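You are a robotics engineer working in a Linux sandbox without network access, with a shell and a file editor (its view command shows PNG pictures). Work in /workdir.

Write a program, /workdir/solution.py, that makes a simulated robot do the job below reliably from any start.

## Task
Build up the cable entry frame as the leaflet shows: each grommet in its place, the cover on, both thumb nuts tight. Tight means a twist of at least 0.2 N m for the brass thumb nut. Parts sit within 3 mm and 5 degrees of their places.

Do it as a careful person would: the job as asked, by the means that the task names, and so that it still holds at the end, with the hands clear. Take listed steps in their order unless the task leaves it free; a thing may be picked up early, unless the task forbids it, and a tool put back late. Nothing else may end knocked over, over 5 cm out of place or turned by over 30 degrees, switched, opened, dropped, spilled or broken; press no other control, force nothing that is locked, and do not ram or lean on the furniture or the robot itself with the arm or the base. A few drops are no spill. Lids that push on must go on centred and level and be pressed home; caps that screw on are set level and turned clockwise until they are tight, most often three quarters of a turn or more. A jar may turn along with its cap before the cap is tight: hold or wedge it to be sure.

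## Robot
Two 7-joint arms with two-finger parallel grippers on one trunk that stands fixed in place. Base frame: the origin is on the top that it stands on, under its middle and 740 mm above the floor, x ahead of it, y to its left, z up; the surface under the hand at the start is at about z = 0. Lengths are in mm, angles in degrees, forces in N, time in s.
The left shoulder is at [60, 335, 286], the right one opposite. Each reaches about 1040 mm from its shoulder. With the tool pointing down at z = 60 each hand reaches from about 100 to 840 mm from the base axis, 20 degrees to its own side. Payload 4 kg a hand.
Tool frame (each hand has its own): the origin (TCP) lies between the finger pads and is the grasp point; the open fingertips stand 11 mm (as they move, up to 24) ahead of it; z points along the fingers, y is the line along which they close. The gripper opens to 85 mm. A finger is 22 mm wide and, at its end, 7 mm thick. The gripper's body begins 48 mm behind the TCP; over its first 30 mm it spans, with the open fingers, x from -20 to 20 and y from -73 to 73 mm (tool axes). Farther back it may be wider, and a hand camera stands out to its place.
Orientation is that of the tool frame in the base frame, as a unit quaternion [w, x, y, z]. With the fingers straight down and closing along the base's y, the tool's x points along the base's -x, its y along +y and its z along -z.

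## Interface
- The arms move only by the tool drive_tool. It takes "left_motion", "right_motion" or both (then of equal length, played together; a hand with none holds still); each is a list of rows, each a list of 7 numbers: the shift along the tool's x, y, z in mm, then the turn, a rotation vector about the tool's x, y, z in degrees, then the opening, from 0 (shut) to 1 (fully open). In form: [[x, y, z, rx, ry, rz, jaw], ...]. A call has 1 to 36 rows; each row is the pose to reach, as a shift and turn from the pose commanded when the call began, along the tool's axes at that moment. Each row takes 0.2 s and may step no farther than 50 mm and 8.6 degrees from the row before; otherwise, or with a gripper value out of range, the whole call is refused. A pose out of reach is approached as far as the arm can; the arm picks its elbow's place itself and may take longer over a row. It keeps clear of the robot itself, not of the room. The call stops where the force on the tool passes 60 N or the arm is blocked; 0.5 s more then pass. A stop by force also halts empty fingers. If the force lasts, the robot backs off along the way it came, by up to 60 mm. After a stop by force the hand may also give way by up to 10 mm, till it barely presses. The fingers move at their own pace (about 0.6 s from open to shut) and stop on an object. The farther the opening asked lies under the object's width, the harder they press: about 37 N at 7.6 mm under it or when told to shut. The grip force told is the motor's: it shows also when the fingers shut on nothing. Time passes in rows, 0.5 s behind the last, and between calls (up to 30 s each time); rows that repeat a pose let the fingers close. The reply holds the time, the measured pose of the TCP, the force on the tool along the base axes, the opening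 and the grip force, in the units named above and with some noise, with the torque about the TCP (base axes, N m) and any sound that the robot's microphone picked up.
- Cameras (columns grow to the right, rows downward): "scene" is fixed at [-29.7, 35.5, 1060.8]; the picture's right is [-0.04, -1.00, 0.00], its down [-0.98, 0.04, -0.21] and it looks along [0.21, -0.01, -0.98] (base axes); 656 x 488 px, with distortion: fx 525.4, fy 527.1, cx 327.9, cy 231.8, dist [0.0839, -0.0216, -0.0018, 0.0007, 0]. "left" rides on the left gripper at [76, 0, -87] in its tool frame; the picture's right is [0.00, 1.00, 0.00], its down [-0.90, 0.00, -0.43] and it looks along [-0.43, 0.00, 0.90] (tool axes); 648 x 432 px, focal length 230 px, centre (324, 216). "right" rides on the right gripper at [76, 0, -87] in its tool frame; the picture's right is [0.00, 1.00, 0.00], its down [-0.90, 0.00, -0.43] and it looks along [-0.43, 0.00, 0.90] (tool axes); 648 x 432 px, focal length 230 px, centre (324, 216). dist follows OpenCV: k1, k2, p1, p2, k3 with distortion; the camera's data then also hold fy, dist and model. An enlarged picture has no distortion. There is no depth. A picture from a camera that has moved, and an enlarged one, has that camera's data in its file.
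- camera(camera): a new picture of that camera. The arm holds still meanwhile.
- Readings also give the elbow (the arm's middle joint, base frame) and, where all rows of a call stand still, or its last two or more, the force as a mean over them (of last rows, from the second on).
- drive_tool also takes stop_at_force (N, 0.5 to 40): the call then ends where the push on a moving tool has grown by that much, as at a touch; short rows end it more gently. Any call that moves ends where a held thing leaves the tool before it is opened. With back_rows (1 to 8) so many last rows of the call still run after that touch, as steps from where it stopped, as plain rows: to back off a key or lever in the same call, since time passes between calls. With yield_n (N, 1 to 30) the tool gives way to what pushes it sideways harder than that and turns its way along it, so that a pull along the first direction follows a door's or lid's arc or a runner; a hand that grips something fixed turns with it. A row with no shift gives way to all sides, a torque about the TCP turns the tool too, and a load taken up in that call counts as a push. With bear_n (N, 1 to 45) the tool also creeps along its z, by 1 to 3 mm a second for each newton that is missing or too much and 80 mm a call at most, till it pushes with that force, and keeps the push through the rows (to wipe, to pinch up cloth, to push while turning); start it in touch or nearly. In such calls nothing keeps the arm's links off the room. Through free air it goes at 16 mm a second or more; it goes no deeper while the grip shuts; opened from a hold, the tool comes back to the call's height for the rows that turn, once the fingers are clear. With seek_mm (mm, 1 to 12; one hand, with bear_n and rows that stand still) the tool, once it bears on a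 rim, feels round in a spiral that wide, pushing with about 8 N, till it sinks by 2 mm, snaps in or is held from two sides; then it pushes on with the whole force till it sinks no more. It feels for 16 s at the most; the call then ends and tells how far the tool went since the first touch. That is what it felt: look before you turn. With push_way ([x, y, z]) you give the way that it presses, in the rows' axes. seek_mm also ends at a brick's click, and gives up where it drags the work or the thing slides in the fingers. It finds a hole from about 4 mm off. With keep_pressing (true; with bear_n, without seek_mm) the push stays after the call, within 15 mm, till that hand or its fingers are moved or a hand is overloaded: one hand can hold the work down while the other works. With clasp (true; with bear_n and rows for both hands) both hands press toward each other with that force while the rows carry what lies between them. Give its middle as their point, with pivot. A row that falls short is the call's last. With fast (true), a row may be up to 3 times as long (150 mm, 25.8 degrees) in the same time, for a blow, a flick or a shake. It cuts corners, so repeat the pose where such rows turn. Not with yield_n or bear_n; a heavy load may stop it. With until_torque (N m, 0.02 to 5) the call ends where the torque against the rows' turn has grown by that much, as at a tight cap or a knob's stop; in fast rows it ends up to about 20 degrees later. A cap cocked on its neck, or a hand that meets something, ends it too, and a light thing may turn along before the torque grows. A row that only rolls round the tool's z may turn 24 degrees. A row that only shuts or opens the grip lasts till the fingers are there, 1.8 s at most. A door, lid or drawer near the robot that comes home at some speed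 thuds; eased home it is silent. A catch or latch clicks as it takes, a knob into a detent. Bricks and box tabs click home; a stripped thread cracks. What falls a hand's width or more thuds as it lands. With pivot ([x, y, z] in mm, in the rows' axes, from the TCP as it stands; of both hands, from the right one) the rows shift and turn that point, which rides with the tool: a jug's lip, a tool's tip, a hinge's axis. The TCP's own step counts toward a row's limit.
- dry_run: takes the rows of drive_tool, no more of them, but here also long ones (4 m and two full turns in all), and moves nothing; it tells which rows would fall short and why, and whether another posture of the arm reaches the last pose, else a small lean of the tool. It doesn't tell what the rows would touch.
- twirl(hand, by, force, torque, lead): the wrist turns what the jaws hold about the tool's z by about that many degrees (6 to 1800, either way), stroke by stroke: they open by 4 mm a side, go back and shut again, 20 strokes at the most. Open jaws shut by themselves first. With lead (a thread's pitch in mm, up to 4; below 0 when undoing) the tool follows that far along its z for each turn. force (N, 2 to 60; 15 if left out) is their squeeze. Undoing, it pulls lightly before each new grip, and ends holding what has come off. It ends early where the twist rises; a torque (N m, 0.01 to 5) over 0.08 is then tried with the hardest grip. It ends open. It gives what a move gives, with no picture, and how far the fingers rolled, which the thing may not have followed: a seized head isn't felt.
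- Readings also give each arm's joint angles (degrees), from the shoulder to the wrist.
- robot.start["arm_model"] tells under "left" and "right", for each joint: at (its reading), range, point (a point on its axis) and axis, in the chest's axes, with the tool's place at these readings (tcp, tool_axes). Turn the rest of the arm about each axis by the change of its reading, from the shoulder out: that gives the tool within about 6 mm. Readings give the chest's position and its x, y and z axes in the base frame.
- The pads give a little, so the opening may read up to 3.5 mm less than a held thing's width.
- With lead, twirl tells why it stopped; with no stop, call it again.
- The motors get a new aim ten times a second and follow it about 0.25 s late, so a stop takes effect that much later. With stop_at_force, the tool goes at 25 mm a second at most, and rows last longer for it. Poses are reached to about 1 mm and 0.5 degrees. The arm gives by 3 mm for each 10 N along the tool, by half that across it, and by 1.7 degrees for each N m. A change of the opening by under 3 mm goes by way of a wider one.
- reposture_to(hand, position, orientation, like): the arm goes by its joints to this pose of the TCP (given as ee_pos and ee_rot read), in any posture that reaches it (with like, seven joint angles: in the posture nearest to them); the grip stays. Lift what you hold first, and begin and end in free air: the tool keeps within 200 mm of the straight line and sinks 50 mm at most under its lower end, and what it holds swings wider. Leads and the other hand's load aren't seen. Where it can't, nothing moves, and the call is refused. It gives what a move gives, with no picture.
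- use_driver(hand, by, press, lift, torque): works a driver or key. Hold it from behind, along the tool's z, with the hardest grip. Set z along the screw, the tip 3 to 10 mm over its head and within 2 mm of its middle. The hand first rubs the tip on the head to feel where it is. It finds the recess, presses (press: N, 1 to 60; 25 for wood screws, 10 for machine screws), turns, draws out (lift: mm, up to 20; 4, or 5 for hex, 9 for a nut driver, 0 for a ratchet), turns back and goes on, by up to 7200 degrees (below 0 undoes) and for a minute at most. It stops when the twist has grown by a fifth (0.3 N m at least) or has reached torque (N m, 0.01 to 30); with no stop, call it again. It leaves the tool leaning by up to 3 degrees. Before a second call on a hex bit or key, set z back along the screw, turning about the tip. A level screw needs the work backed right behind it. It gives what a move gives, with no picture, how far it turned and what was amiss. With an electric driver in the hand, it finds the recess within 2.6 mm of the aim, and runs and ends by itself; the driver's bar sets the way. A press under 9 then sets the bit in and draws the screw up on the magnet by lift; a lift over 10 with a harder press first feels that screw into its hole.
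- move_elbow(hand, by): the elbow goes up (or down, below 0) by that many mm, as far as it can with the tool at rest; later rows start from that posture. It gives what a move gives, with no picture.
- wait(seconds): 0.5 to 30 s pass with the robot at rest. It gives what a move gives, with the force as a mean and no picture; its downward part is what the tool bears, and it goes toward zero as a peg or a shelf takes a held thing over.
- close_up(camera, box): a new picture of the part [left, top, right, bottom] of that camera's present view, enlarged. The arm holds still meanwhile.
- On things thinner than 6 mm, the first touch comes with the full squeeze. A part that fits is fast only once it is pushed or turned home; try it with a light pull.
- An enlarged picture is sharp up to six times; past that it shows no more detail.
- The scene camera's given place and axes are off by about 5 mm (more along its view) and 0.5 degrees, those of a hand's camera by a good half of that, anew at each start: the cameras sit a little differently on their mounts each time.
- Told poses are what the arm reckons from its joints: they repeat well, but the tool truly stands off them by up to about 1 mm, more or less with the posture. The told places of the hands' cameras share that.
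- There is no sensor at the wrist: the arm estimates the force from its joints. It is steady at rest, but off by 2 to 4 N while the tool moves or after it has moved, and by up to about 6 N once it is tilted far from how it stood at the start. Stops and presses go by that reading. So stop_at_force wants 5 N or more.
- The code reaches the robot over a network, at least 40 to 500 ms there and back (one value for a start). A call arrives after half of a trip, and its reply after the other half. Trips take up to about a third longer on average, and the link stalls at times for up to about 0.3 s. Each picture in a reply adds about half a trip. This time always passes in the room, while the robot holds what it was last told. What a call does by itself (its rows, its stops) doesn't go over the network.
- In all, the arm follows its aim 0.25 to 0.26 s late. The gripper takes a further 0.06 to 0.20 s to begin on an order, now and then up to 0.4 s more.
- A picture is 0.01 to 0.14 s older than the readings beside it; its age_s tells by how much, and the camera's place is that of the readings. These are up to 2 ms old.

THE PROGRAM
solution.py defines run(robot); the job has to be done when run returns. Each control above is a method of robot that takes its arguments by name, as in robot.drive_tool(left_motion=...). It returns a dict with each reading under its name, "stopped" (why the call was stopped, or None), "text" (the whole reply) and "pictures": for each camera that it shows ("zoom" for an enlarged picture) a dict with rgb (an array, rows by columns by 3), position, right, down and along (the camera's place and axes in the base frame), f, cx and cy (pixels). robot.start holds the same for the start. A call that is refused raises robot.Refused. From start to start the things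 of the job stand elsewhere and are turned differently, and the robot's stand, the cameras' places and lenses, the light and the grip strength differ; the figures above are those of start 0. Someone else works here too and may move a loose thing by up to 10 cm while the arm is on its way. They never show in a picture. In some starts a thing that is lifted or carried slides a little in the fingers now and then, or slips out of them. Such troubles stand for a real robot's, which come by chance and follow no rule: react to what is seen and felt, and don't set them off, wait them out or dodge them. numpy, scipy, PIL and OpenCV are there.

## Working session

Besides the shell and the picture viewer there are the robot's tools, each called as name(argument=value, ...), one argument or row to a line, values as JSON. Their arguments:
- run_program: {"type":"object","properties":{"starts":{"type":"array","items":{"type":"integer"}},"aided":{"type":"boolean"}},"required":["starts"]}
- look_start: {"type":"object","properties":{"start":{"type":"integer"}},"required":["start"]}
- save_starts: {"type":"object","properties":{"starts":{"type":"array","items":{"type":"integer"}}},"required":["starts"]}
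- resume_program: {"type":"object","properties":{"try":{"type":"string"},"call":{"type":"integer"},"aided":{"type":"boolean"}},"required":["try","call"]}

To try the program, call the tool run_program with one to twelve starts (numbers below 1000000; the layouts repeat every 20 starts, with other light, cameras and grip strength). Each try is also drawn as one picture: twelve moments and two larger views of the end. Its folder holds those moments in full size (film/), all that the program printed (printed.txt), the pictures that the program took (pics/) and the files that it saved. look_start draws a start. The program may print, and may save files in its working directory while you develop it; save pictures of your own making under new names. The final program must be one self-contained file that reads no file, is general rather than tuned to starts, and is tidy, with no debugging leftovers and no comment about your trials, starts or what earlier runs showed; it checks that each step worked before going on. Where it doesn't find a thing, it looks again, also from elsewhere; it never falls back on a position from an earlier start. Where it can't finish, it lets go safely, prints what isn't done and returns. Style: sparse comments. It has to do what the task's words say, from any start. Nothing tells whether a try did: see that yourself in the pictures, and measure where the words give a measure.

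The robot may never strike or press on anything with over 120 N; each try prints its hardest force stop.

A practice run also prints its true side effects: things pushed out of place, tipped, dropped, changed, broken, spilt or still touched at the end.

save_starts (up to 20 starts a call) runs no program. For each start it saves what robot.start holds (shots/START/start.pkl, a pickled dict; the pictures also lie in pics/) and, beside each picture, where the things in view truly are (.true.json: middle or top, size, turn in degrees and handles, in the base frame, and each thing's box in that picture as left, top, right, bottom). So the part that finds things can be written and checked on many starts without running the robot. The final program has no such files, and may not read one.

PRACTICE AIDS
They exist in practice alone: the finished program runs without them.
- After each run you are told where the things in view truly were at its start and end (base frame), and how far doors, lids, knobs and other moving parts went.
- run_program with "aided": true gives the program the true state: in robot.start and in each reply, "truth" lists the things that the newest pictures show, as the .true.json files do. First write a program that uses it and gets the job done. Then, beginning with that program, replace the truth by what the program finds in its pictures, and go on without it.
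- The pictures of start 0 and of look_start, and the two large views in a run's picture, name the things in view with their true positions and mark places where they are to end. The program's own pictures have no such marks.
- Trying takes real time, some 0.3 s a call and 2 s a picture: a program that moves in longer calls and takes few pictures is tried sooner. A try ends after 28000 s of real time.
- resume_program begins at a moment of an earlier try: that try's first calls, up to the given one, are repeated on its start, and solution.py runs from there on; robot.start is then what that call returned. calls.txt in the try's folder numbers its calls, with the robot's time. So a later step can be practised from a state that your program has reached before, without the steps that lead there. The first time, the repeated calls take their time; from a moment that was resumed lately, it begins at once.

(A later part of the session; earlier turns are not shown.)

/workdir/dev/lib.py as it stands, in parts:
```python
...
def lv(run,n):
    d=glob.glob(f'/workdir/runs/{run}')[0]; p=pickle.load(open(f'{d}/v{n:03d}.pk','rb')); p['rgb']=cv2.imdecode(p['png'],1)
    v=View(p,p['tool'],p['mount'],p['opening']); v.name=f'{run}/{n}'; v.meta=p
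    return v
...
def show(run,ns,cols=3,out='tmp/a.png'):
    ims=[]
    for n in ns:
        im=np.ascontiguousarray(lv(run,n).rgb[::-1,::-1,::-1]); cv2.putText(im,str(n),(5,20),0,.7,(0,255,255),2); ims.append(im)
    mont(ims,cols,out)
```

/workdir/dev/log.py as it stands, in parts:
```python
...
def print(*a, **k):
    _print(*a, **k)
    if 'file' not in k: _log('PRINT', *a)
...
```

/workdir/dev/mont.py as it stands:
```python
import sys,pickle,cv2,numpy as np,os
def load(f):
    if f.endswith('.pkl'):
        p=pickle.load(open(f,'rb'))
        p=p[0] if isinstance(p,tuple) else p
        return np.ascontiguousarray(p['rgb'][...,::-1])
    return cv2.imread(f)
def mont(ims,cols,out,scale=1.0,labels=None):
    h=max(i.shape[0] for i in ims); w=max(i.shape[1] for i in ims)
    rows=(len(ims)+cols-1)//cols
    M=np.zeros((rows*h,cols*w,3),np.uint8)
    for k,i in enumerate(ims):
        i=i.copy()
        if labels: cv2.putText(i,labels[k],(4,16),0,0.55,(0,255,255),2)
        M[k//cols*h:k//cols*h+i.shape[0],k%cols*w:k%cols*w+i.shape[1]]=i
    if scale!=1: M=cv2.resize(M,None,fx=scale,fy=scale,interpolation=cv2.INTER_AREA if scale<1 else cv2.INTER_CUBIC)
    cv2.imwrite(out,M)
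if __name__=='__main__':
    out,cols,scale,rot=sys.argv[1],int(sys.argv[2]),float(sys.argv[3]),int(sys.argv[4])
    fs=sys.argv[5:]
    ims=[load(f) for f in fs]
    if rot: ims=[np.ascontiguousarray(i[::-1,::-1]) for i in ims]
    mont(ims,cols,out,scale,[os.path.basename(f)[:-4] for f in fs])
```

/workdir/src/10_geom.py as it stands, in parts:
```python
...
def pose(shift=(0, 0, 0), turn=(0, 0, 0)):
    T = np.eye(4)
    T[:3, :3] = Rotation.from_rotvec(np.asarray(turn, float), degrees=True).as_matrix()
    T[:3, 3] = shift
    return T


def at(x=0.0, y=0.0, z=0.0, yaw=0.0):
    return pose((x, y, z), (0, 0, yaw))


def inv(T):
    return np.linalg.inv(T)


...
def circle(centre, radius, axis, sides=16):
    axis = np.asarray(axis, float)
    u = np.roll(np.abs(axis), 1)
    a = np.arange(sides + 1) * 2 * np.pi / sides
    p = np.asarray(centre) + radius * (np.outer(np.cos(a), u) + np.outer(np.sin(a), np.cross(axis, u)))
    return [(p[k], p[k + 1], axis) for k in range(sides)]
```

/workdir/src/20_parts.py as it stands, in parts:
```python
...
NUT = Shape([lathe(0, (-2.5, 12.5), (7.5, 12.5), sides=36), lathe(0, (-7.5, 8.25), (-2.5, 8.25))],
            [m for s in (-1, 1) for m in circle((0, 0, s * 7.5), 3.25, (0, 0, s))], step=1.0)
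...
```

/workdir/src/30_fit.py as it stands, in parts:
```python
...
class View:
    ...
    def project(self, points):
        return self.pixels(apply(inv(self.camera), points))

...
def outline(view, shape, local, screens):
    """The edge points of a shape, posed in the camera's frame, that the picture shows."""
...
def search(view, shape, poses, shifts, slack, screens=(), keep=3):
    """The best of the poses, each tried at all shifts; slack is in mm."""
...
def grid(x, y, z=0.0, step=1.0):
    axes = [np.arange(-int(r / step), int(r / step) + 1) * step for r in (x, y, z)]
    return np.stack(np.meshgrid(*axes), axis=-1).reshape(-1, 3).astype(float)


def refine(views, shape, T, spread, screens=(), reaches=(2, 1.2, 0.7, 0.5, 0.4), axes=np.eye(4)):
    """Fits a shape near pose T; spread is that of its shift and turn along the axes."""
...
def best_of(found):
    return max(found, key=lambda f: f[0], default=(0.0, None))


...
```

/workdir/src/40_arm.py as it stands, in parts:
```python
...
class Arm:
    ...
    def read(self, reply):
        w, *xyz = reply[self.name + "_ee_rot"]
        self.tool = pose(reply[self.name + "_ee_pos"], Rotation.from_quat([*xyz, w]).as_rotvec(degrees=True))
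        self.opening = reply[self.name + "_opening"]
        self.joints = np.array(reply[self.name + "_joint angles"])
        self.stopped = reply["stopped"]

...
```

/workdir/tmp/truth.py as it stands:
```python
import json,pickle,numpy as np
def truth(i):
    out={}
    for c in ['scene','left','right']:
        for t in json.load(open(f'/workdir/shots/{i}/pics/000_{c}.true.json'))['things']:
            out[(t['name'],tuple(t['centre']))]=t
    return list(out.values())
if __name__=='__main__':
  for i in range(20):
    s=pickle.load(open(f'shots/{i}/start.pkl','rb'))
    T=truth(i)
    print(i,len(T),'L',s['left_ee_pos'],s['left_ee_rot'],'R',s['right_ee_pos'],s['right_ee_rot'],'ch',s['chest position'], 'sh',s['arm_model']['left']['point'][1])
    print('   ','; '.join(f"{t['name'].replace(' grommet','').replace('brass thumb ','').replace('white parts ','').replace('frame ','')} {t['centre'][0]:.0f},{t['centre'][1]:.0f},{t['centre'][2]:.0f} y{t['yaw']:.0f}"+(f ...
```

run_program(
  starts=[60,62,63,64,65,66],
)

```text
start 60: the program ran to its end; ended at 1075 s after 520 calls; force stops 0; side effects: none; picture: runs/020_start60/film.png
truly, at the start (base frame, mm): grey grommet middle [416.0, -6.0, 12.0], turned -115.0 degrees; blue grommet middle [438.0, 371.0, 12.0], turned -111.0 degrees; black grommet middle [400.0, 114.0, 12.0], turned -34.0 degrees; grey grommet middle [159.0, 37.0, 12.0], turned 43.0 degrees; red grommet middle [230.0, 71.0, 12.0], turned 86.0 degrees; green grommet middle [205.0, 213.0, 12.0], turned -19.0 degrees; red grommet middle [167.0, 98.0, 12.0], turned 165.0 degrees; grey grommet middle [386.0, 454.0, 12.0], turned 87.0 degrees; blue grommet middle [218.0, 124.0, 12.0], turned 89.0 degrees; black grommet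 middle [141.0, -108.0, 12.0], turned 157.0 degrees; frame cover middle [570.0, 321.0, 7.0], turned 163.0 degrees; brass thumb nut middle [403.0, 47.0, 8.0], turned 91.0 degrees; brass thumb nut middle [261.0, -142.0, 12.0], turned -108.0 degrees; leaflet middle [556.0, 36.0, 133.0], turned -89.0 degrees; white parts tray middle [318.0, -189.0, 6.0], turned -90.0 degrees; white parts tray middle [310.0, 325.0, 6.0], turned -90.0 degrees
truly, at the end (base frame, mm): grey grommet middle [310.0, 142.0, 44.0], turned -90.0 degrees; blue grommet middle [310.0, 64.0, 67.0], turned 90.0 degrees; black grommet middle [310.0, 90.0, 44.0], turned -90.0 degrees; grey grommet middle [310.0, 90.0, 67.0], turned 90.0 degrees; red grommet middle [310.0, 38.0, 44.0], turned 90.0 degrees; green grommet middle [310.0, 142.0, 67.0], turned -90.0 degrees; red grommet middle [310.0, 116.0, 67.0], turned 90.0 degrees; grey grommet middle [310.0, 64.0, 44.0], turned 90.0 degrees; blue grommet middle [310.0, 116.0, 44.0], turned 90.0 degrees; black grommet middle [310.0, 38.0, 67.0], turned 90.0 degrees; frame cover middle [310.0, 90.0, 85.0], turned 90.0 degrees; brass thumb nut middle [310.0, 165.0, 99.0], turned 128.0 degrees; brass thumb nut middle [310.0, 15.0, 99.0], turned 28.0 degrees; white parts tray middle [310.0, 325.0, 6.0], turned -90.0 degrees; notebook middle [605.0, 510.0, 7.0], turned 6.0 degrees; clear cover middle [340.0, -840.0, 23.0], turned -90.0 degrees
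The leaflet shows, from the mark on: bottom row grey blue black grey red - top row green red grey blue black
INJECT 204 transit grey
Looking again: injected slip
INJECT 481 over cover
Looking again: injected slip
INJECT 567 low nut
Looking again: injected slip
Looking again: the right hand stopped: stopped in row 4 (right hand): the held thing left the tool; the commanded pose is now the measured one
INJECT 816 over nut
Looking again: injected slip
Done: all grommets are in place, the cover is on and both nuts are tight.
t 1075 cpu 227 looks 91 mem 333

start 62: the program ran to its end; ended at 1005 s after 546 calls; force stops 0; side effects: none; picture: runs/020_start62/film.png
truly, at the start (base frame, mm): grey grommet middle [147.0, 50.0, 12.0], turned -45.0 degrees; blue grommet middle [499.0, 257.0, 12.0], turned 90.0 degrees; black grommet middle [529.0, 356.0, 12.0], turned -37.0 degrees; grey grommet middle [437.0, 451.0, 12.0], turned 125.0 degrees; red grommet middle [247.0, -277.0, 12.0], turned -48.0 degrees; green grommet middle [119.0, 227.0, 12.0], turned -170.0 degrees; red grommet middle [190.0, 206.0, 12.0], turned -106.0 degrees; grey grommet middle [427.0, 266.0, 12.0], turned 2.0 degrees; blue grommet middle [230.0, 97.0, 12.0], turned 99.0 degrees; black grommet middle [228.0, -10.0, 12.0], turned -121.0 degrees; frame cover middle [414.0, 130.0, 7.0], turned -98.0 degrees; brass thumb nut middle [158.0, -35.0, 8.0], turned 157.0 degrees; brass thumb nut middle [189.0, -94.0, 8.0], turned 177.0 degrees; notebook middle [605.0, 510.0, 7.0], turned 6.0 degrees; white parts tray middle [310.0, 325.0, 6.0], turned -90.0 degrees; leaflet middle [583.0, -14.0, 133.0], turned -87.0 degrees
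truly, at the end (base frame, mm): grey grommet middle [310.0, 142.0, 44.0], turned -90.0 degrees; blue grommet middle [310.0, 64.0, 67.0], turned -90.0 degrees; black grommet middle [310.0, 38.0, 67.0], turned -90.0 degrees; grey grommet middle [310.0, 90.0, 67.0], turned 90.0 degrees; red grommet middle [310.0, 116.0, 67.0], turned -90.0 degrees; green grommet middle [310.0, 142.0, 67.0], turned -90.0 degrees; red grommet middle [310.0, 38.0, 44.0], turned -90.0 degrees; grey grommet middle [310.0, 64.0, 44.0], turned -90.0 degrees; blue grommet middle [310.0, 116.0, 44.0], turned 90.0 degrees; black grommet middle [310.0, 90.0, 44.0], turned -90.0 degrees; frame cover middle [310.0, 91.0, 85.0], turned -90.0 degrees; brass thumb nut middle [310.0, 15.0, 99.0], turned 69.0 degrees; brass thumb nut middle [310.0, 165.0, 99.0], turned -31.0 degrees; white parts tray middle [310.0, 325.0, 6.0], turned -90.0 degrees; notebook middle [605.0, 510.0, 7.0], turned 6.0 degrees; clear cover middle [340.0, -840.0, 23.0], turned -90.0 degrees
The leaflet shows, from the mark on: bottom row grey blue black grey red - top row green red grey blue black
INJECT 293 side blue
Looking again: injected slip
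INJECT 431 transit cover
Looking again: injected slip
INJECT 535 transit nut
Looking again: injected slip
INJECT 784 transit nut
Looking again: injected slip
Done: all grommets are in place, the cover is on and both nuts are tight.
t 1005 cpu 194 looks 93 mem 340

start 63: the program ran to its end; ended at 1320 s after 596 calls; force stops 0; side effects: none; picture: runs/020_start63/film.png
truly, at the start (base frame, mm): grey grommet middle [208.0, -126.0, 12.0], turned 4.0 degrees; blue grommet middle [173.0, -49.0, 12.0], turned -125.0 degrees; black grommet middle [437.0, -19.0, 12.0], turned 69.0 degrees; grey grommet middle [230.0, 335.0, 16.0], turned -150.0 degrees; red grommet middle [421.0, 103.0, 12.0], turned 15.0 degrees; green grommet middle [248.0, 270.0, 16.0], turned -128.0 degrees; red grommet middle [340.0, 137.0, 12.0], turned -161.0 degrees; grey grommet middle [184.0, 115.0, 12.0], turned 111.0 degrees; blue grommet middle [238.0, -40.0, 12.0], turned -3.0 degrees; black grommet middle [418.0, 36.0, 12.0], turned 95.0 degrees; frame cover middle [431.0, 341.0, 7.0], turned -97.0 degrees; brass thumb nut middle [425.0, -209.0, 8.0], turned -150.0 degrees; brass thumb nut middle [357.0, -415.0, 8.0], turned -81.0 degrees; leaflet middle [572.0, -69.0, 133.0], turned -92.0 degrees; white parts tray middle [310.0, -245.0, 6.0], turned -90.0 degrees; white parts tray middle [280.0, 273.0, 6.0], turned -89.0 degrees
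truly, at the end (base frame, mm): grey grommet middle [310.0, 42.0, 44.0], turned 90.0 degrees; blue grommet middle [310.0, 16.0, 44.0], turned -90.0 degrees; black grommet middle [310.0, -62.0, 67.0], turned 90.0 degrees; grey grommet middle [310.0, -10.0, 67.0], turned -90.0 degrees; red grommet middle [310.0, -62.0, 44.0], turned -90.0 degrees; green grommet middle [310.0, 42.0, 67.0], turned -90.0 degrees; red grommet middle [310.0, 16.0, 67.0], turned -90.0 degrees; grey grommet middle [310.0, -36.0, 44.0], turned -90.0 degrees; blue grommet middle [310.0, -36.0, 67.0], turned -90.0 degrees; black grommet middle [310.0, -10.0, 44.0], turned 90.0 degrees; frame cover middle [310.0, -10.0, 85.0], turned -90.0 degrees; brass thumb nut middle [310.0, 65.0, 99.0], turned 78.0 degrees; brass thumb nut middle [310.0, -85.0, 99.0], turned 24.0 degrees; white parts tray middle [280.0, 273.0, 6.0], turned -89.0 degrees; white parts tray middle [310.0, -245.0, 6.0], turned -90.0 degrees
The leaflet shows, from the mark on: bottom row grey blue black grey red - top row green red grey blue black
INJECT 217 wrong grey
Looking again: injected slip
Looking again: nothing is seen of: grey grommet
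INJECT 581 side cover
Looking again: injected slip
INJECT 775 low nut
Looking again: injected slip
Looking again: the right hand stopped: stopped in row 3 (right hand): the held thing left the tool; the commanded pose is now the measured one
INJECT 1048 low nut
Looking again: injected slip
Looking again: the right hand stopped: stopped in row 3 (right hand): the held thing left the tool; the commanded pose is now the measured one
Done: all grommets are in place, the cover is on and both nuts are tight.
t 1320 cpu 337 looks 107 mem 342

start 64: the program ran to its end; ended at 2384 s after 1140 calls; force stops 0; side effects: none; picture: runs/020_start64/film.png
truly, at the start (base frame, mm): blue grommet middle [157.0, 448.0, 12.0], turned -1.0 degrees; black grommet middle [444.0, 451.0, 12.0], turned -67.0 degrees; grey grommet middle [207.0, 395.0, 12.0], turned 36.0 degrees; red grommet middle [226.0, 59.0, 12.0], turned -127.0 degrees; green grommet middle [232.0, 193.0, 12.0], turned -168.0 degrees; grey grommet middle [412.0, 67.0, 12.0], turned -64.0 degrees; blue grommet middle [430.0, -195.0, 12.0], turned -173.0 degrees; black grommet middle [138.0, -261.0, 12.0], turned 169.0 degrees; frame cover middle [491.0, 368.0, 7.0], turned 179.0 degrees; brass thumb nut middle [309.0, -182.0, 12.0], turned -9.0 degrees; brass thumb nut middle [415.0, -84.0, 8.0], turned -142.0 degrees; white parts tray middle [310.0, -145.0, 6.0], turned -90.0 degrees; leaflet middle [564.0, 100.0, 133.0], turned -86.0 degrees; white parts tray middle [310.0, 325.0, 6.0], turned -90.0 degrees; notebook middle [605.0, 510.0, 7.0], turned 6.0 degrees
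truly, at the end (base frame, mm): grey grommet middle [310.0, 64.0, 44.0], turned 90.0 degrees; blue grommet middle [310.0, 64.0, 67.0], turned 90.0 degrees; black grommet middle [311.0, 90.0, 44.0], turned -90.0 degrees; grey grommet middle [310.0, 90.0, 67.0], turned 90.0 degrees; red grommet middle [311.0, 38.0, 44.0], turned 90.0 degrees; green grommet middle [310.0, 142.0, 67.0], turned -90.0 degrees; red grommet middle [310.0, 116.0, 67.0], turned -90.0 degrees; grey grommet middle [310.0, 142.0, 44.0], turned -90.0 degrees; blue grommet middle [310.0, 116.0, 44.0], turned -90.0 degrees; black grommet middle [310.0, 38.0, 67.0], turned -90.0 degrees; frame cover middle [310.0, 89.0, 85.0], turned 90.0 degrees; brass thumb nut middle [310.0, 165.0, 99.0], turned 60.0 degrees; brass thumb nut middle [311.0, 15.0, 99.0], turned 134.0 degrees; white parts tray middle [310.0, 325.0, 6.0], turned -90.0 degrees; notebook middle [605.0, 510.0, 7.0], turned 6.0 degrees; clear cover middle [340.0, -840.0, 23.0], turned -90.0 degrees
The leaflet shows, from the mark on: bottom row grey blue black grey red - top row green red grey blue black
Looking again: the left hand stopped: stopped in row 12 (left hand): the held thing left the tool; the commanded pose is now the measured one
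INJECT 204 wrong grey
Looking again: injected slip
Looking again: the black grommet does not go into its seat
Looking again: the black grommet does not go into its seat
INJECT 842 side cover
Looking again: injected slip
INJECT 1050 side nut
Looking again: injected slip
Looking again: the nut does not go into its seat
INJECT 1433 low nut
Looking again: injected slip
Looking again: the nut is not where it was seen
Looking again: nothing is seen of: nut
Looking again: nothing is seen of: nut
Looking again: the nut is not where it was seen
Looking again: the fingers missed the nut
Looking again: the nut is not where it was seen
Looking again: the nut is not where it was seen
Looking again: the nut does not come tight
Not done, still to be fitted: nut
t 2384 cpu 713 looks 225 mem 343

start 65: the program ran to its end; ended at 1623 s after 698 calls; force stops 0; side effects: none; picture: runs/020_start65/film.png
truly, at the start (base frame, mm): grey grommet middle [191.0, -7.0, 12.0], turned -88.0 degrees; blue grommet middle [396.0, -32.0, 12.0], turned 61.0 degrees; black grommet middle [234.0, -15.0, 12.0], turned 39.0 degrees; grey grommet middle [388.0, 36.0, 12.0], turned -126.0 degrees; red grommet middle [381.0, -423.0, 12.0], turned -90.0 degrees; green grommet middle [297.0, 231.0, 16.0], turned 103.0 degrees; red grommet middle [123.0, 201.0, 12.0], turned 25.0 degrees; grey grommet middle [486.0, 185.0, 12.0], turned -45.0 degrees; blue grommet middle [381.0, -144.0, 12.0], turned -47.0 degrees; black grommet middle [176.0, -297.0, 12.0], turned 107.0 degrees; frame cover middle [435.0, 209.0, 7.0], turned -96.0 degrees; brass thumb nut middle [431.0, -144.0, 8.0], turned -54.0 degrees; brass thumb nut middle [225.0, -321.0, 10.0], turned -108.0 degrees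; white parts tray middle [305.0, -290.0, 6.0], turned -89.0 degrees; leaflet middle [604.0, -85.0, 133.0], turned -85.0 degrees; white parts tray middle [310.0, 175.0, 6.0], turned -90.0 degrees
truly, at the end (base frame, mm): grey grommet middle [310.0, -86.0, 44.0], turned -90.0 degrees; blue grommet middle [310.0, -34.0, 44.0], turned 90.0 degrees; black grommet middle [310.0, -60.0, 44.0], turned 90.0 degrees; grey grommet middle [310.0, -8.0, 44.0], turned -90.0 degrees; red grommet middle [310.0, -34.0, 67.0], turned -90.0 degrees; green grommet middle [310.0, -8.0, 67.0], turned 90.0 degrees; red grommet middle [310.0, -112.0, 44.0], turned 90.0 degrees; grey grommet middle [310.0, -60.0, 67.0], turned -90.0 degrees; blue grommet middle [310.0, -86.0, 67.0], turned -90.0 degrees; black grommet middle [310.0, -112.0, 67.0], turned 90.0 degrees; frame cover middle [310.0, -60.0, 85.0], turned -90.0 degrees; brass thumb nut middle [310.0, 15.0, 99.0], turned -6.0 degrees; brass thumb nut middle [310.0, -135.0, 99.0], turned -75.0 degrees; white parts tray middle [305.0, -297.0, 6.0], turned -89.0 degrees
The leaflet shows, from the mark on: bottom row grey blue black grey red - top row green red grey blue black
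INJECT 359 transit grey
Looking again: injected slip
INJECT 561 transit cover
Looking again: injected slip
INJECT 669 wrong nut
Looking again: injected slip
Looking again: the nut does not go into its seat
Looking again: the right hand stopped: it fell short of its goal
Looking again: the left hand stopped: stopped in row 4 (left hand): the held thing left the tool; the commanded pose is now the measured one
INJECT 1318 over nut
Looking again: injected slip
Done: all grommets are in place, the cover is on and both nuts are tight.
t 1623 cpu 282 looks 130 mem 342

start 66: the program ran to its end; ended at 1451 s after 764 calls; force stops 0; side effects: ef nut0 on the floor; picture: runs/020_start66/film.png
truly, at the start (base frame, mm): grey grommet middle [390.0, -52.0, 12.0], turned -35.0 degrees; blue grommet middle [113.0, 165.0, 12.0], turned 23.0 degrees; black grommet middle [184.0, 44.0, 12.0], turned 106.0 degrees; grey grommet middle [375.0, 115.0, 12.0], turned -145.0 degrees; red grommet middle [147.0, -168.0, 16.0], turned 82.0 degrees; green grommet middle [171.0, 171.0, 12.0], turned 38.0 degrees; red grommet middle [355.0, 50.0, 12.0], turned 17.0 degrees; grey grommet middle [222.0, 234.0, 16.0], turned 41.0 degrees; blue grommet middle [232.0, -358.0, 12.0], turned 26.0 degrees; black grommet middle [312.0, -7.0, 12.0], turned 79.0 degrees; frame cover middle [367.0, 299.0, 7.0], turned -91.0 degrees; brass thumb nut middle [393.0, -189.0, 8.0], turned -118.0 degrees; brass thumb nut middle [325.0, -77.0, 8.0], turned -72.0 degrees; leaflet middle [546.0, -60.0, 133.0], turned -83.0 degrees; white parts tray middle [260.0, 275.0, 6.0], turned -90.0 degrees; white parts tray middle [138.0, -153.0, 6.0], turned -114.0 degrees
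truly, at the end (base frame, mm): grey grommet middle [260.0, 14.0, 44.0], turned -90.0 degrees; blue grommet middle [260.0, 66.0, 44.0], turned 90.0 degrees; black grommet middle [260.0, 40.0, 44.0], turned 90.0 degrees; grey grommet middle [260.0, 40.0, 67.0], turned -90.0 degrees; red grommet middle [260.0, 66.0, 67.0], turned 90.0 degrees; green grommet middle [260.0, 92.0, 67.0], turned 90.0 degrees; red grommet middle [260.0, -12.0, 44.0], turned -90.0 degrees; grey grommet middle [260.0, 92.0, 44.0], turned 90.0 degrees; blue grommet middle [260.0, 14.0, 67.0], turned 91.0 degrees; black grommet middle [260.0, -12.0, 67.0], turned 90.0 degrees; frame cover middle [260.0, 39.0, 85.0], turned -90.0 degrees; brass thumb nut middle [-1669.0, 370.0, -727.0], turned -9.0 degrees; brass thumb nut middle [260.0, 115.0, 99.0], turned 15.0 degrees; white parts tray middle [260.0, 275.0, 6.0], turned -90.0 degrees; notebook middle [555.0, 460.0, 7.0], turned 6.0 degrees
The leaflet shows, from the mark on: bottom row grey blue black grey red - top row green red grey blue black
INJECT 132 over grey
Looking again: injected slip
INJECT 436 transit cover
Looking again: injected slip
INJECT 549 low nut
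Looking again: injected slip
Looking again: the right hand stopped: stopped in row 4 (right hand): the held thing left the tool; the commanded pose is now the measured one
INJECT 780 wrong nut
Looking again: injected slip
Looking again: nothing is seen of: nut
Looking again: the right hand stopped: it fell short of its goal
Looking again: nothing is seen of: nut
Looking again: nothing is seen of: nut
Looking again: nothing is seen of: nut
Looking again: nothing is seen of: nut
Looking again: nothing is seen of: nut
Looking again: nothing is seen of: nut
Looking again: nothing is seen of: nut
Looking again: nothing is seen of: nut
Looking again: nothing is seen of: nut
Not done, still to be fitted: nut
t 1451 cpu 557 looks 194 mem 341
```

```bash
cd /workdir; W=200 tmp/L 020_start64 200 520 | grep -v -e '> park' -e clear_hand -e '> release' -e recognise -e '= choose' | head -70
```

```text
 204.2 87 INJECT wrong <grey [309.9 88.9 99.1] yaw89.5 z[0.0, -0.0, 1.0] s1.00>
 207.1 87 PRINT Looking again: injected slip
 209.9 87 > survey ()
 225.1 130 = survey < [310.2 89.8 -0.6] yaw-90.1 z[-0.0, 0.0, 1.0] s1.00>
 260.0 132 = look_again <red [243.9 -14.7 11.3] yaw49.0 z[0.01, 0.0, 1.0] s1.00>
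 260.0 133 > take (<grasp left [[243.7 -14.9 30.4] h49.0 [ 0. -0.7]] w20 j34 direct=True>, <red [243.9 -14.7 11.3] yaw49.0 z[0.01, 0.0, 1.0] s1.00>)
 267.8 133 > insert (<red [52. 0. 43.5] yaw0.0 z[0.0, 0.0, 1.0] s1.00>)
 271.3 133 = measure_load [ 0. -0. 19.3] lean [-0.1 0.3]
 277.2 133 = insert True
 280.7 133 = over_seat 0.87 h 0.35 <red [311.2 40.1 42.9] yaw-89.9 z[-0.0, 0.0, 1.0] s1.00>
 286.9 136 = look_again <black [442.2 452.8 11.3] yaw113.0 z[0.01, -0.0, 1.0] s1.00>
 286.9 136 > take (<grasp left [[442.2 452.6 30.4] h113.0 [-0.1 -0.5]] w20 j34 direct=True>, <black [442.2 452.8 11.3] yaw113.0 z[0.01, -0.0, 1.0] s1.00>)
 294.6 136 > insert (<black [ 0. 0. 43.5] yaw0.0 z[0.0, 0.0, 1.0] s1.00>)
 299.5 137 = measure_load [-0.7 -0. 19.6] lean [-0.2 -0.2]
 305.7 137 = follow left 3 [[310.9 91.7 85.6] h90.2 [-0.4 -0.2]] err[ 0.1 0. 26. ] F[-1.5, -0.7, 1.1] Tz-0.01 o20.0 g33.3 q[-95, -42, -113, 122, -52, 52, 102] FAILED stopped in row 2 (left hand): the 
 308.9 137 = measure_load [-0.7 -0. 19.6] lean [-0.1 -0.2]
 314.2 137 = follow left 3 [[311. 91.2 85.6] h90.2 [-0.3 -0.5]] err[ 0.3 -0.2 26.1] F[0.2, -1.1, 1.4] Tz-0.07 o20.0 g33.6 q[-94, -43, -113, 122, -51, 52, 102] FAILED stopped in row 2 (left hand): the 
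 317.2 138 = measure_load [-0.7 0. 19.6] lean [-0.1 -0.3]
 322.6 138 = follow left 3 [[311.1 91.5 85.6] h90.2 [-0.2 -0.4]] err[ 0.3 -0.1 26.1] F[-0.6, -1.0, 1.6] Tz-0.15 o20.0 g33.5 q[-95, -43, -113, 122, -51, 52, 102] FAILED stopped in row 2 (left hand): th
 323.9 138 = insert False
 323.9 138 PRINT Looking again: the black grommet does not go into its seat
 323.9 138 > put_down ()
 323.9 138 = measure_load [-0.5 -0. 19.4] lean [-0.2 -0.2]
 329.5 138 = follow left 2 [[228. 99.4 31. ] h90.2 [-0.4 -0.2]] err[ 0.1 -0. 3.1] F[0.8, -1.7, 0.9] Tz-0.06 o20.0 g33.6 q[-88, -45, -120, 135, -67, 41, 110] FAILED stopped in row 2 (left hand): the fo
 332.1 138 > survey ()
 346.6 179 = survey < [311.1 92.4 -0.6] yaw-89.8 z[-0.0, 0.0, 1.0] s1.00>
 381.8 181 = look_again <black [227.2 97.5 11.4] yaw89.9 z[0.0, -0.0, 1.0] s1.00>
 381.8 181 > take (<grasp right [[227.1 97.5 30.6] h-90.1 [0.1 0.1]] w20 j34 direct=True>, <black [227.2 97.5 11.4] yaw89.9 z[0.0, -0.0, 1.0] s1.00>)
 389.5 181 > insert (<black [ 0. 0. 43.5] yaw0.0 z[0.0, 0.0, 1.0] s1.00>)
 392.0 181 = measure_load [-0.5 0. 18.7] lean [ 0.1 -0.1]
 397.3 181 = follow right 3 [[309.6 90.3 85.3] h-89.8 [0.2 0.2]] err[-0.3 0. 26.8] F[0.9, -0.2, -1.3] Tz0.05 o20.0 g32.6 q[33, 47, -44, 95, 39, 54, -2] FAILED stopped in row 2 (right hand): the force 
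 400.3 182 = measure_load [-0.5 0. 18.7] lean [-0.1 -0.1]
 405.5 182 = follow right 3 [[310. 90. 85.1] h-89.8 [ 0.2 -0. ]] err[ 0.1 -0.1 26.4] F[0.6, -1.0, 1.7] Tz0.11 o20.0 g32.0 q[34, 47, -43, 94, 38, 54, -1] FAILED stopped in row 2 (right hand): the force
 408.5 182 = measure_load [-0.5 0. 18.7] lean [-0.1 -0.1]
 413.9 182 = follow right 3 [[310. 90.4 85.2] h-89.8 [ 0.2 -0. ]] err[-0.1 0.2 26.6] F[-1.2, -1.7, 1.8] Tz0.09 o20.0 g31.7 q[34, 47, -42, 94, 38, 54, 0] FAILED stopped in row 2 (right hand): the force
 415.1 182 = insert False
 415.1 182 PRINT Looking again: the black grommet does not go into its seat
 415.1 182 > put_down ()
 415.1 183 = measure_load [-0.4 -0. 18.5] lean [-0. -0.1]
 420.7 183 = follow right 2 [[396.3 100.7 30.4] h-89.7 [-0.1 -0.2]] err[0.3 0.3 3.4] F[-1.8, -3.8, 0.2] Tz0.11 o20.0 g32.7 q[31, 57, -39, 83, 41, 55, 9] FAILED stopped in row 2 (right hand): the force
 423.7 183 > survey ()
 439.5 226 = survey < [310.3 89.8 -0.6] yaw-89.9 z[-0.0, 0.0, 1.0] s1.00>
 439.5 226 > search_frame ()
 474.6 227 = over_seat 0.82 h 1.05 <black [311.8 91.7 42.8] yaw-89.9 z[-0.0, 0.0, 1.0] s1.00>
 474.6 227 = over_seat 0.25 h -0.59 <grey [311.8 65.7 42.8] yaw-89.9 z[-0.0, 0.0, 1.0] s1.00>
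 474.6 227 = over_seat 0.22 h -3.34 <green [311.6 143.7 65.9] yaw-89.9 z[-0.0, 0.0, 1.0] s1.00>
 474.6 227 = over_seat 0.23 h -1.19 <red [311.7 117.7 65.9] yaw-89.9 z[-0.0, 0.0, 1.0] s1.00>
 474.6 227 = over_seat 0.22 h -1.13 <grey [311.7 91.7 65.8] yaw-89.9 z[-0.0, 0.0, 1.0] s1.00>
 474.6 227 = over_seat 0.20 h -2.35 <blue [311.7 65.7 65.8] yaw-89.9 z[-0.0, 0.0, 1.0] s1.00>
 474.6 227 = over_seat 0.24 h -1.02 <black [311.8 39.7 65.7] yaw-89.9 z[-0.0, 0.0, 1.0] s1.00>
 474.6 239 = find_strays (<grey [311.9 91.8 43.9] yaw-89.9 z[-0.0, 0.01, 1.0] s1.00>){'grey': 1}
 493.3 241 = look_again <grey [311.2 92.4 44. ] yaw90.1 z[0.01, -0.0, 1.0] s1.00>
 493.3 241 > take (<grasp left [[311.1 92.2 63.2] h90.1 [-0.3 -0.6]] w20 j34 direct=True>, <grey [311.2 92.4 44. ] yaw90.1 z[0.01, -0.0, 1.0] s1.00>)
 501.8 241 > insert (<grey [26. 0. 43.5] yaw0.0 z[0.0, 0.0, 1.0] s1.00>)
 503.5 242 = measure_load [ 0.3 -0. 19.6] lean [-0.3 0. ]
 509.5 242 = insert True
 512.6 242 = over_seat 0.92 h 0.56 <grey [311.1 66.1 42.9] yaw-89.8 z[-0.0, 0.0, 1.0] s1.00>
 516.0 243 = look_again <black [397. 103. 11.3] yaw90.5 z[0.01, -0.0, 1.0] s1.00>
 516.0 243 > take (<grasp left [[396.9 102.8 30.5] h90.5 [-0.2 -0.5]] w20 j34 direct=True>, <black [397. 103. 11.3] yaw90.5 z[0.01, -0.0, 1.0] s1.00>)
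```

```bash
cd /workdir && W=200 tmp/L 020_start64 225 226 s | grep grey;  W=200 tmp/L 020_start64 346 347 s | grep grey; W=220 tmp/L 020_start64 1050 1500 | grep -v -e '> park' -e clear_hand -e '> release' -e '= choose' -e 'follow.*stopped in row' | head -70
```

```text
 <grey [315.5 182.6 18.5] yaw-0.1 z[0.01, -0.01, 1.0] s0.74>
 <grey [208. 396.7 11.5] yaw36.2 z[0.0, 0.01, 1.0] s0.62>
 <grey [208.1 396.7 11.5] yaw35.9 z[0.01, 0.01, 1.0] s0.57>
 <grey [318. -4.8 17.5] yaw90.5 z[0.0, -0.0, 1.0] s0.53>
1052.4 361 PRINT Looking again: injected slip
1055.2 361 > survey ()
1071.8 387 = survey < [310.2 90. -0.1] yaw-90.0 z[-0.0, 0.0, 1.0] s1.00>
1103.0 388 recognise (0.82, < [377. 165.8 6.1] yaw-0.2 z[-0.03, -0.05, 1.0] s1.00>)
1103.0 388 = look_again <nut [377. 165.8 6.1] yaw-0.2 z[-0.03, -0.05, 1.0] s1.00>
1103.0 388 > take (<grasp left [[377.7 167. 30. ] h45.0 [-1. 3.2]] w25 j39 direct=True>, <nut [377. 165.8 6.1] yaw-0.2 z[-0.03, -0.05, 1.0] s1.00>)
1111.0 388 > insert (<nut [-75. 0. 99.] yaw0.0 z[0.0, 0.0, 1.0] s1.00>)
1119.3 388 = measure_load [-2.6 0. 27.1] lean [ 3.2 -0.1]
1132.6 389 = start_thread False
1142.3 389 = measure_load [-2.9 -0. 28.6] lean [2.9 0.1]
1155.6 389 = start_thread False
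1165.2 389 = measure_load [-3.1 0. 29.3] lean [5.9 0. ]
1181.6 390 = start_thread False
1182.7 390 = insert False
1182.7 390 PRINT Looking again: the nut does not go into its seat
1182.7 390 > put_down ()
1182.7 390 = measure_load [-3.2 0. 29.7] lean [ 5.8 -0.1]
1191.2 390 > survey ()
1207.7 409 = survey < [311.2 90.3 -0.1] yaw-90.0 z[-0.0, 0.0, 1.0] s1.00>
1230.3 409 recognise (0.98, < [ 309.1 -181.9 11.3] yaw0.7 z[-0.0, 0.01, 1.0] s1.00>)
1230.3 409 = look_again <nut [ 309.1 -181.9 11.3] yaw0.7 z[-0.0, 0.01, 1.0] s1.00>
1230.3 409 > take (<grasp right [[ 309.1 -182.2 35.2] h-75.0 [0.2 0.8]] w25 j39 direct=True>, <nut [ 309.1 -181.9 11.3] yaw0.7 z[-0.0, 0.01, 1.0] s1.00>)
1237.5 409 > insert (<nut [-75. 0. 99.] yaw0.0 z[0.0, 0.0, 1.0] s1.00>)
1241.9 410 = measure_load [-0.1 -0. 23.5] lean [ 0.1 -0.3]
1258.1 410 = start_thread True
1258.1 410 = insert True
1258.1 410 > tighten (<nut [-75. 0. 99.] yaw0.0 z[0.0, 0.0, 1.0] s1.00>)
1387.8 410 = resists True the twist at the wrist rose to the torque asked for
1409.6 410 = resists True the twist at the wrist rose to the torque asked for
1409.6 410 = tighten None
1412.2 410 = over_seat 0.80 h 0.80 <nut [310.3 164.9 99. ] yaw-90.0 z[-0.0, 0.0, 1.0] s1.00>
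1416.1 411 recognise (0.68, < [229.1 124. 7.3] yaw-0.2 z[-0.0, -0.0, -1.0] s1.00>)
1416.1 411 recognise (0.68, < [229.1 124. 7.3] yaw-0.2 z[-0.0, -0.0, -1.0] s1.00>)
1416.1 412 recognise (0.57, < [224.9 125.3 14.6] yaw0.7 z[0.04, -0.01, 1.0] s1.00>)
1416.1 412 recognise (0.58, < [221.3 126.5 21.4] yaw-0.3 z[-0.02, -0.01, 1.0] s1.00>)
1416.1 417 recognise (0.67, < [227.1 125.4 9. ] yaw-0.6 z[0.41, -0.0, 0.91] s1.00>)
1416.1 417 = look_again <nut [229. 124.1 2.4] yaw-0.2 z[0.0, -0.0, 1.0] s1.00>
1416.1 417 > take (<grasp right [[229. 124.1 26.3] h-15.0 [-0. -0.1]] w25 j39 direct=True>, <nut [229. 124.1 2.4] yaw-0.2 z[0.0, -0.0, 1.0] s1.00>)
1433.1 417 INJECT low <nut [310.5 14.7 108.9] yaw19.9 z[0.01, 0.01, 1.0] s1.00>
1435.9 417 PRINT Looking again: injected slip
1438.8 417 > survey ()
1455.0 440 = survey < [310.8 90. -0.1] yaw-90.0 z[-0.0, 0.0, 1.0] s1.00>
1485.0 442 recognise (0.71, < [304.3 182.6 14.6] yaw0.3 z[0.01, -0.01, 1.0] s1.00>)
1485.0 442 recognise (0.71, < [304.3 182.6 14.6] yaw0.3 z[0.01, -0.01, 1.0] s1.00>)
1485.0 442 recognise (0.48, < [315.3 183.6 21.5] yaw-0.4 z[-0.02, 0.01, -1.0] s1.00>)
1485.0 443 recognise (0.54, < [316.7 188. 29. ] yaw0.6 z[-0.01, 0.0, 1.0] s1.00>)
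1485.0 447 recognise (0.72, < [315.3 189.8 21. ] yaw175.2 z[0.29, 0.91, -0.29] s1.00>)
1485.0 447 PRINT Looking again: the nut is not where it was seen
1494.1 447 > survey ()
```

```bash
cd /workdir && grep -n ' look [0-9]' runs/020_start64/log.txt | awk '$2>1100 && $2<1490' | awk '{printf "%s:%s ", $2,$5}'; python - <<'E'
exec(open('dev/lib.py').read())
import re
L=[(float(l.split()[0]),int(l.split('look')[1].split()[0])) for l in open('runs/020_start64/log.txt') if re.search(r' look \d',l)]
ns=[n for t,n in L if t in (1103.0,1119.3,1416.1,1485.0)]
print(ns)
show('020_start64',ns+[ns[-2]+1,ns[-2]+4],3)
E
```

```text
[131, 132, 147, 156]
```

View /workdir/tmp/a.png

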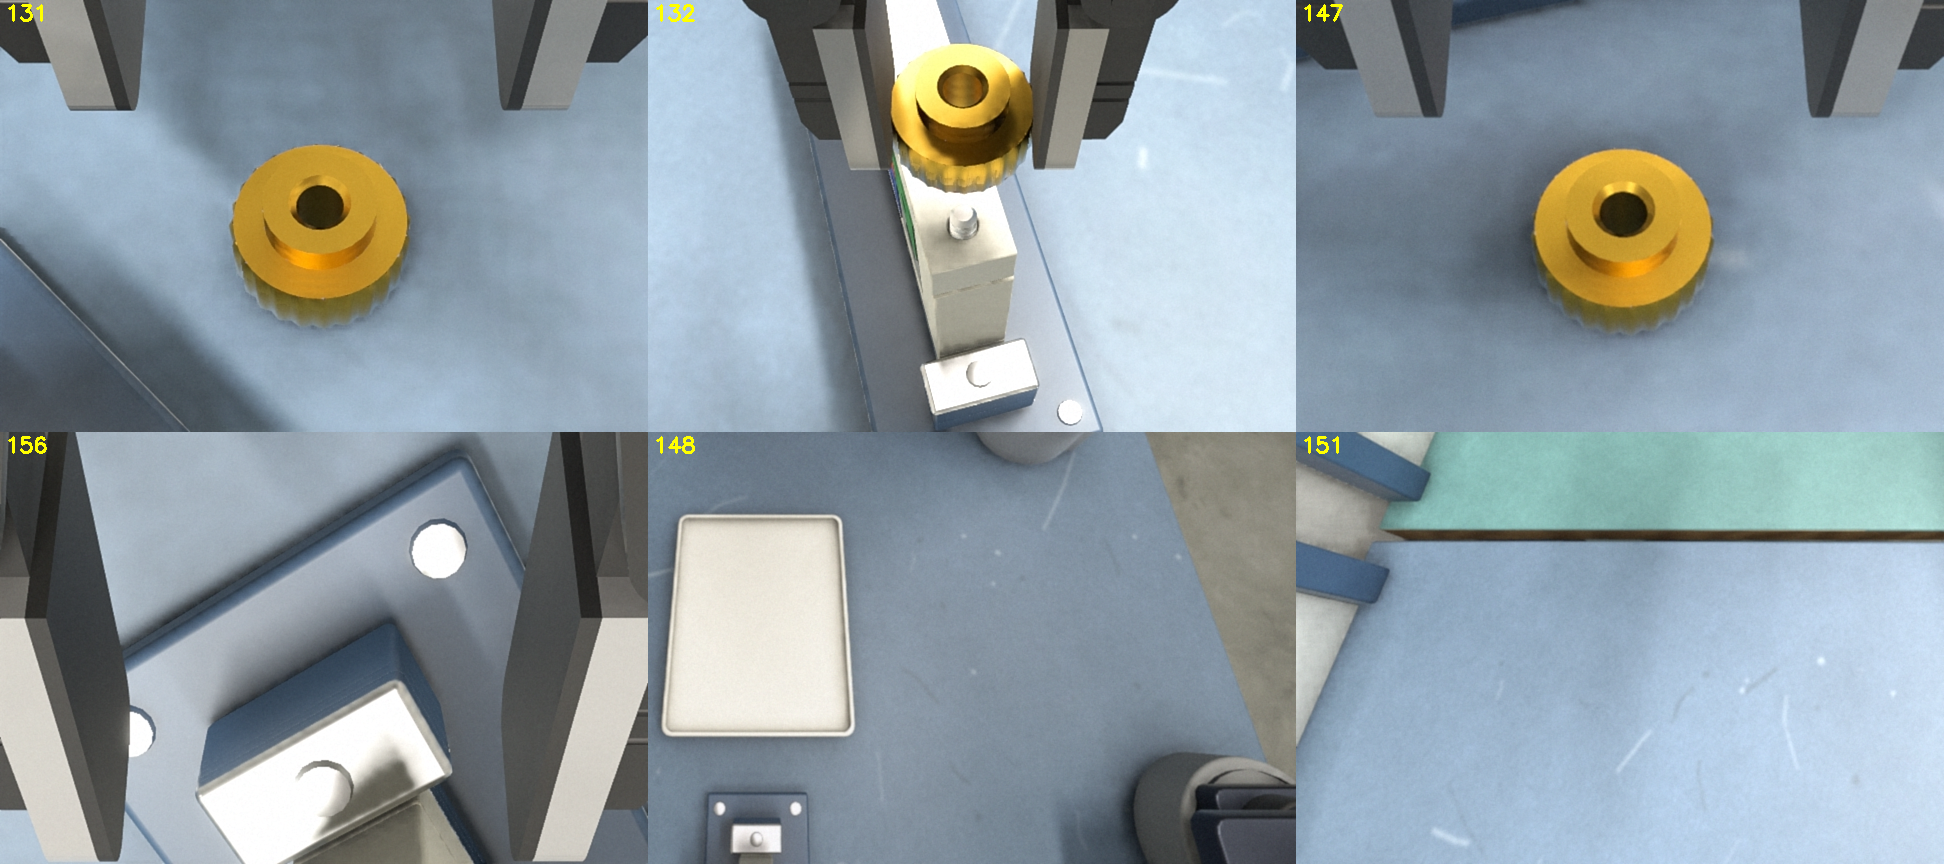

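```bash
cd /workdir && cat > tmp/g3.py <<'E'
exec(open('dev/lib.py').read())
ims=[]
def drw(v,t,sc=2):
    im=cv2.resize(np.ascontiguousarray(v.rgb[...,::-1]),None,fx=sc,fy=sc,interpolation=cv2.INTER_CUBIC)
    i,uv,n,size,s=outline(v,t.shape,inv(v.camera)@t.pose,[])
    for u in uv: cv2.circle(im,tuple(np.round(((u+.5)*sc-.5)*16).astype(int).tolist()),20,(255,0,0),-1,cv2.LINE_AA,4)
    c=(v.project(t.place)*sc).astype(int); return np.ascontiguousarray(im[c[1]-230:c[1]+230,c[0]-230:c[0]+230][::-1,::-1])
for n,P in ((131,(377,165.8)),(147,(229,124))):
    v=lv('020_start64',n)
    for turn in (pose(),pose(turn=(180,0,0))):
        best=best_of(refine([v],NUT,T,(3,3,2,4,4,8)) for T in search(v,NUT,[at(*P,7.5)@turn],grid(8,8,step=.8),.7,keep=2))
        print(n,best[0],best[1].place,best[1].pose[2,:3]); ims.append(drw(v,best[1]))
mont(ims,4,'tmp/a.png')
E
python tmp/g3.py
```

```text
131 0.8180998743075829 [377.02 165.81   6.13] [-0.03 -0.05  1.  ]
131 0.7870687211768218 [378.88 167.75   6.88] [-0.  0. -1.]
147 0.7288243447232421 [226.67 124.54   6.46] [-0.05  0.02  1.  ]
147 0.7849047900142999 [229.09 124.04   7.28] [-0. -0. -1.]
```

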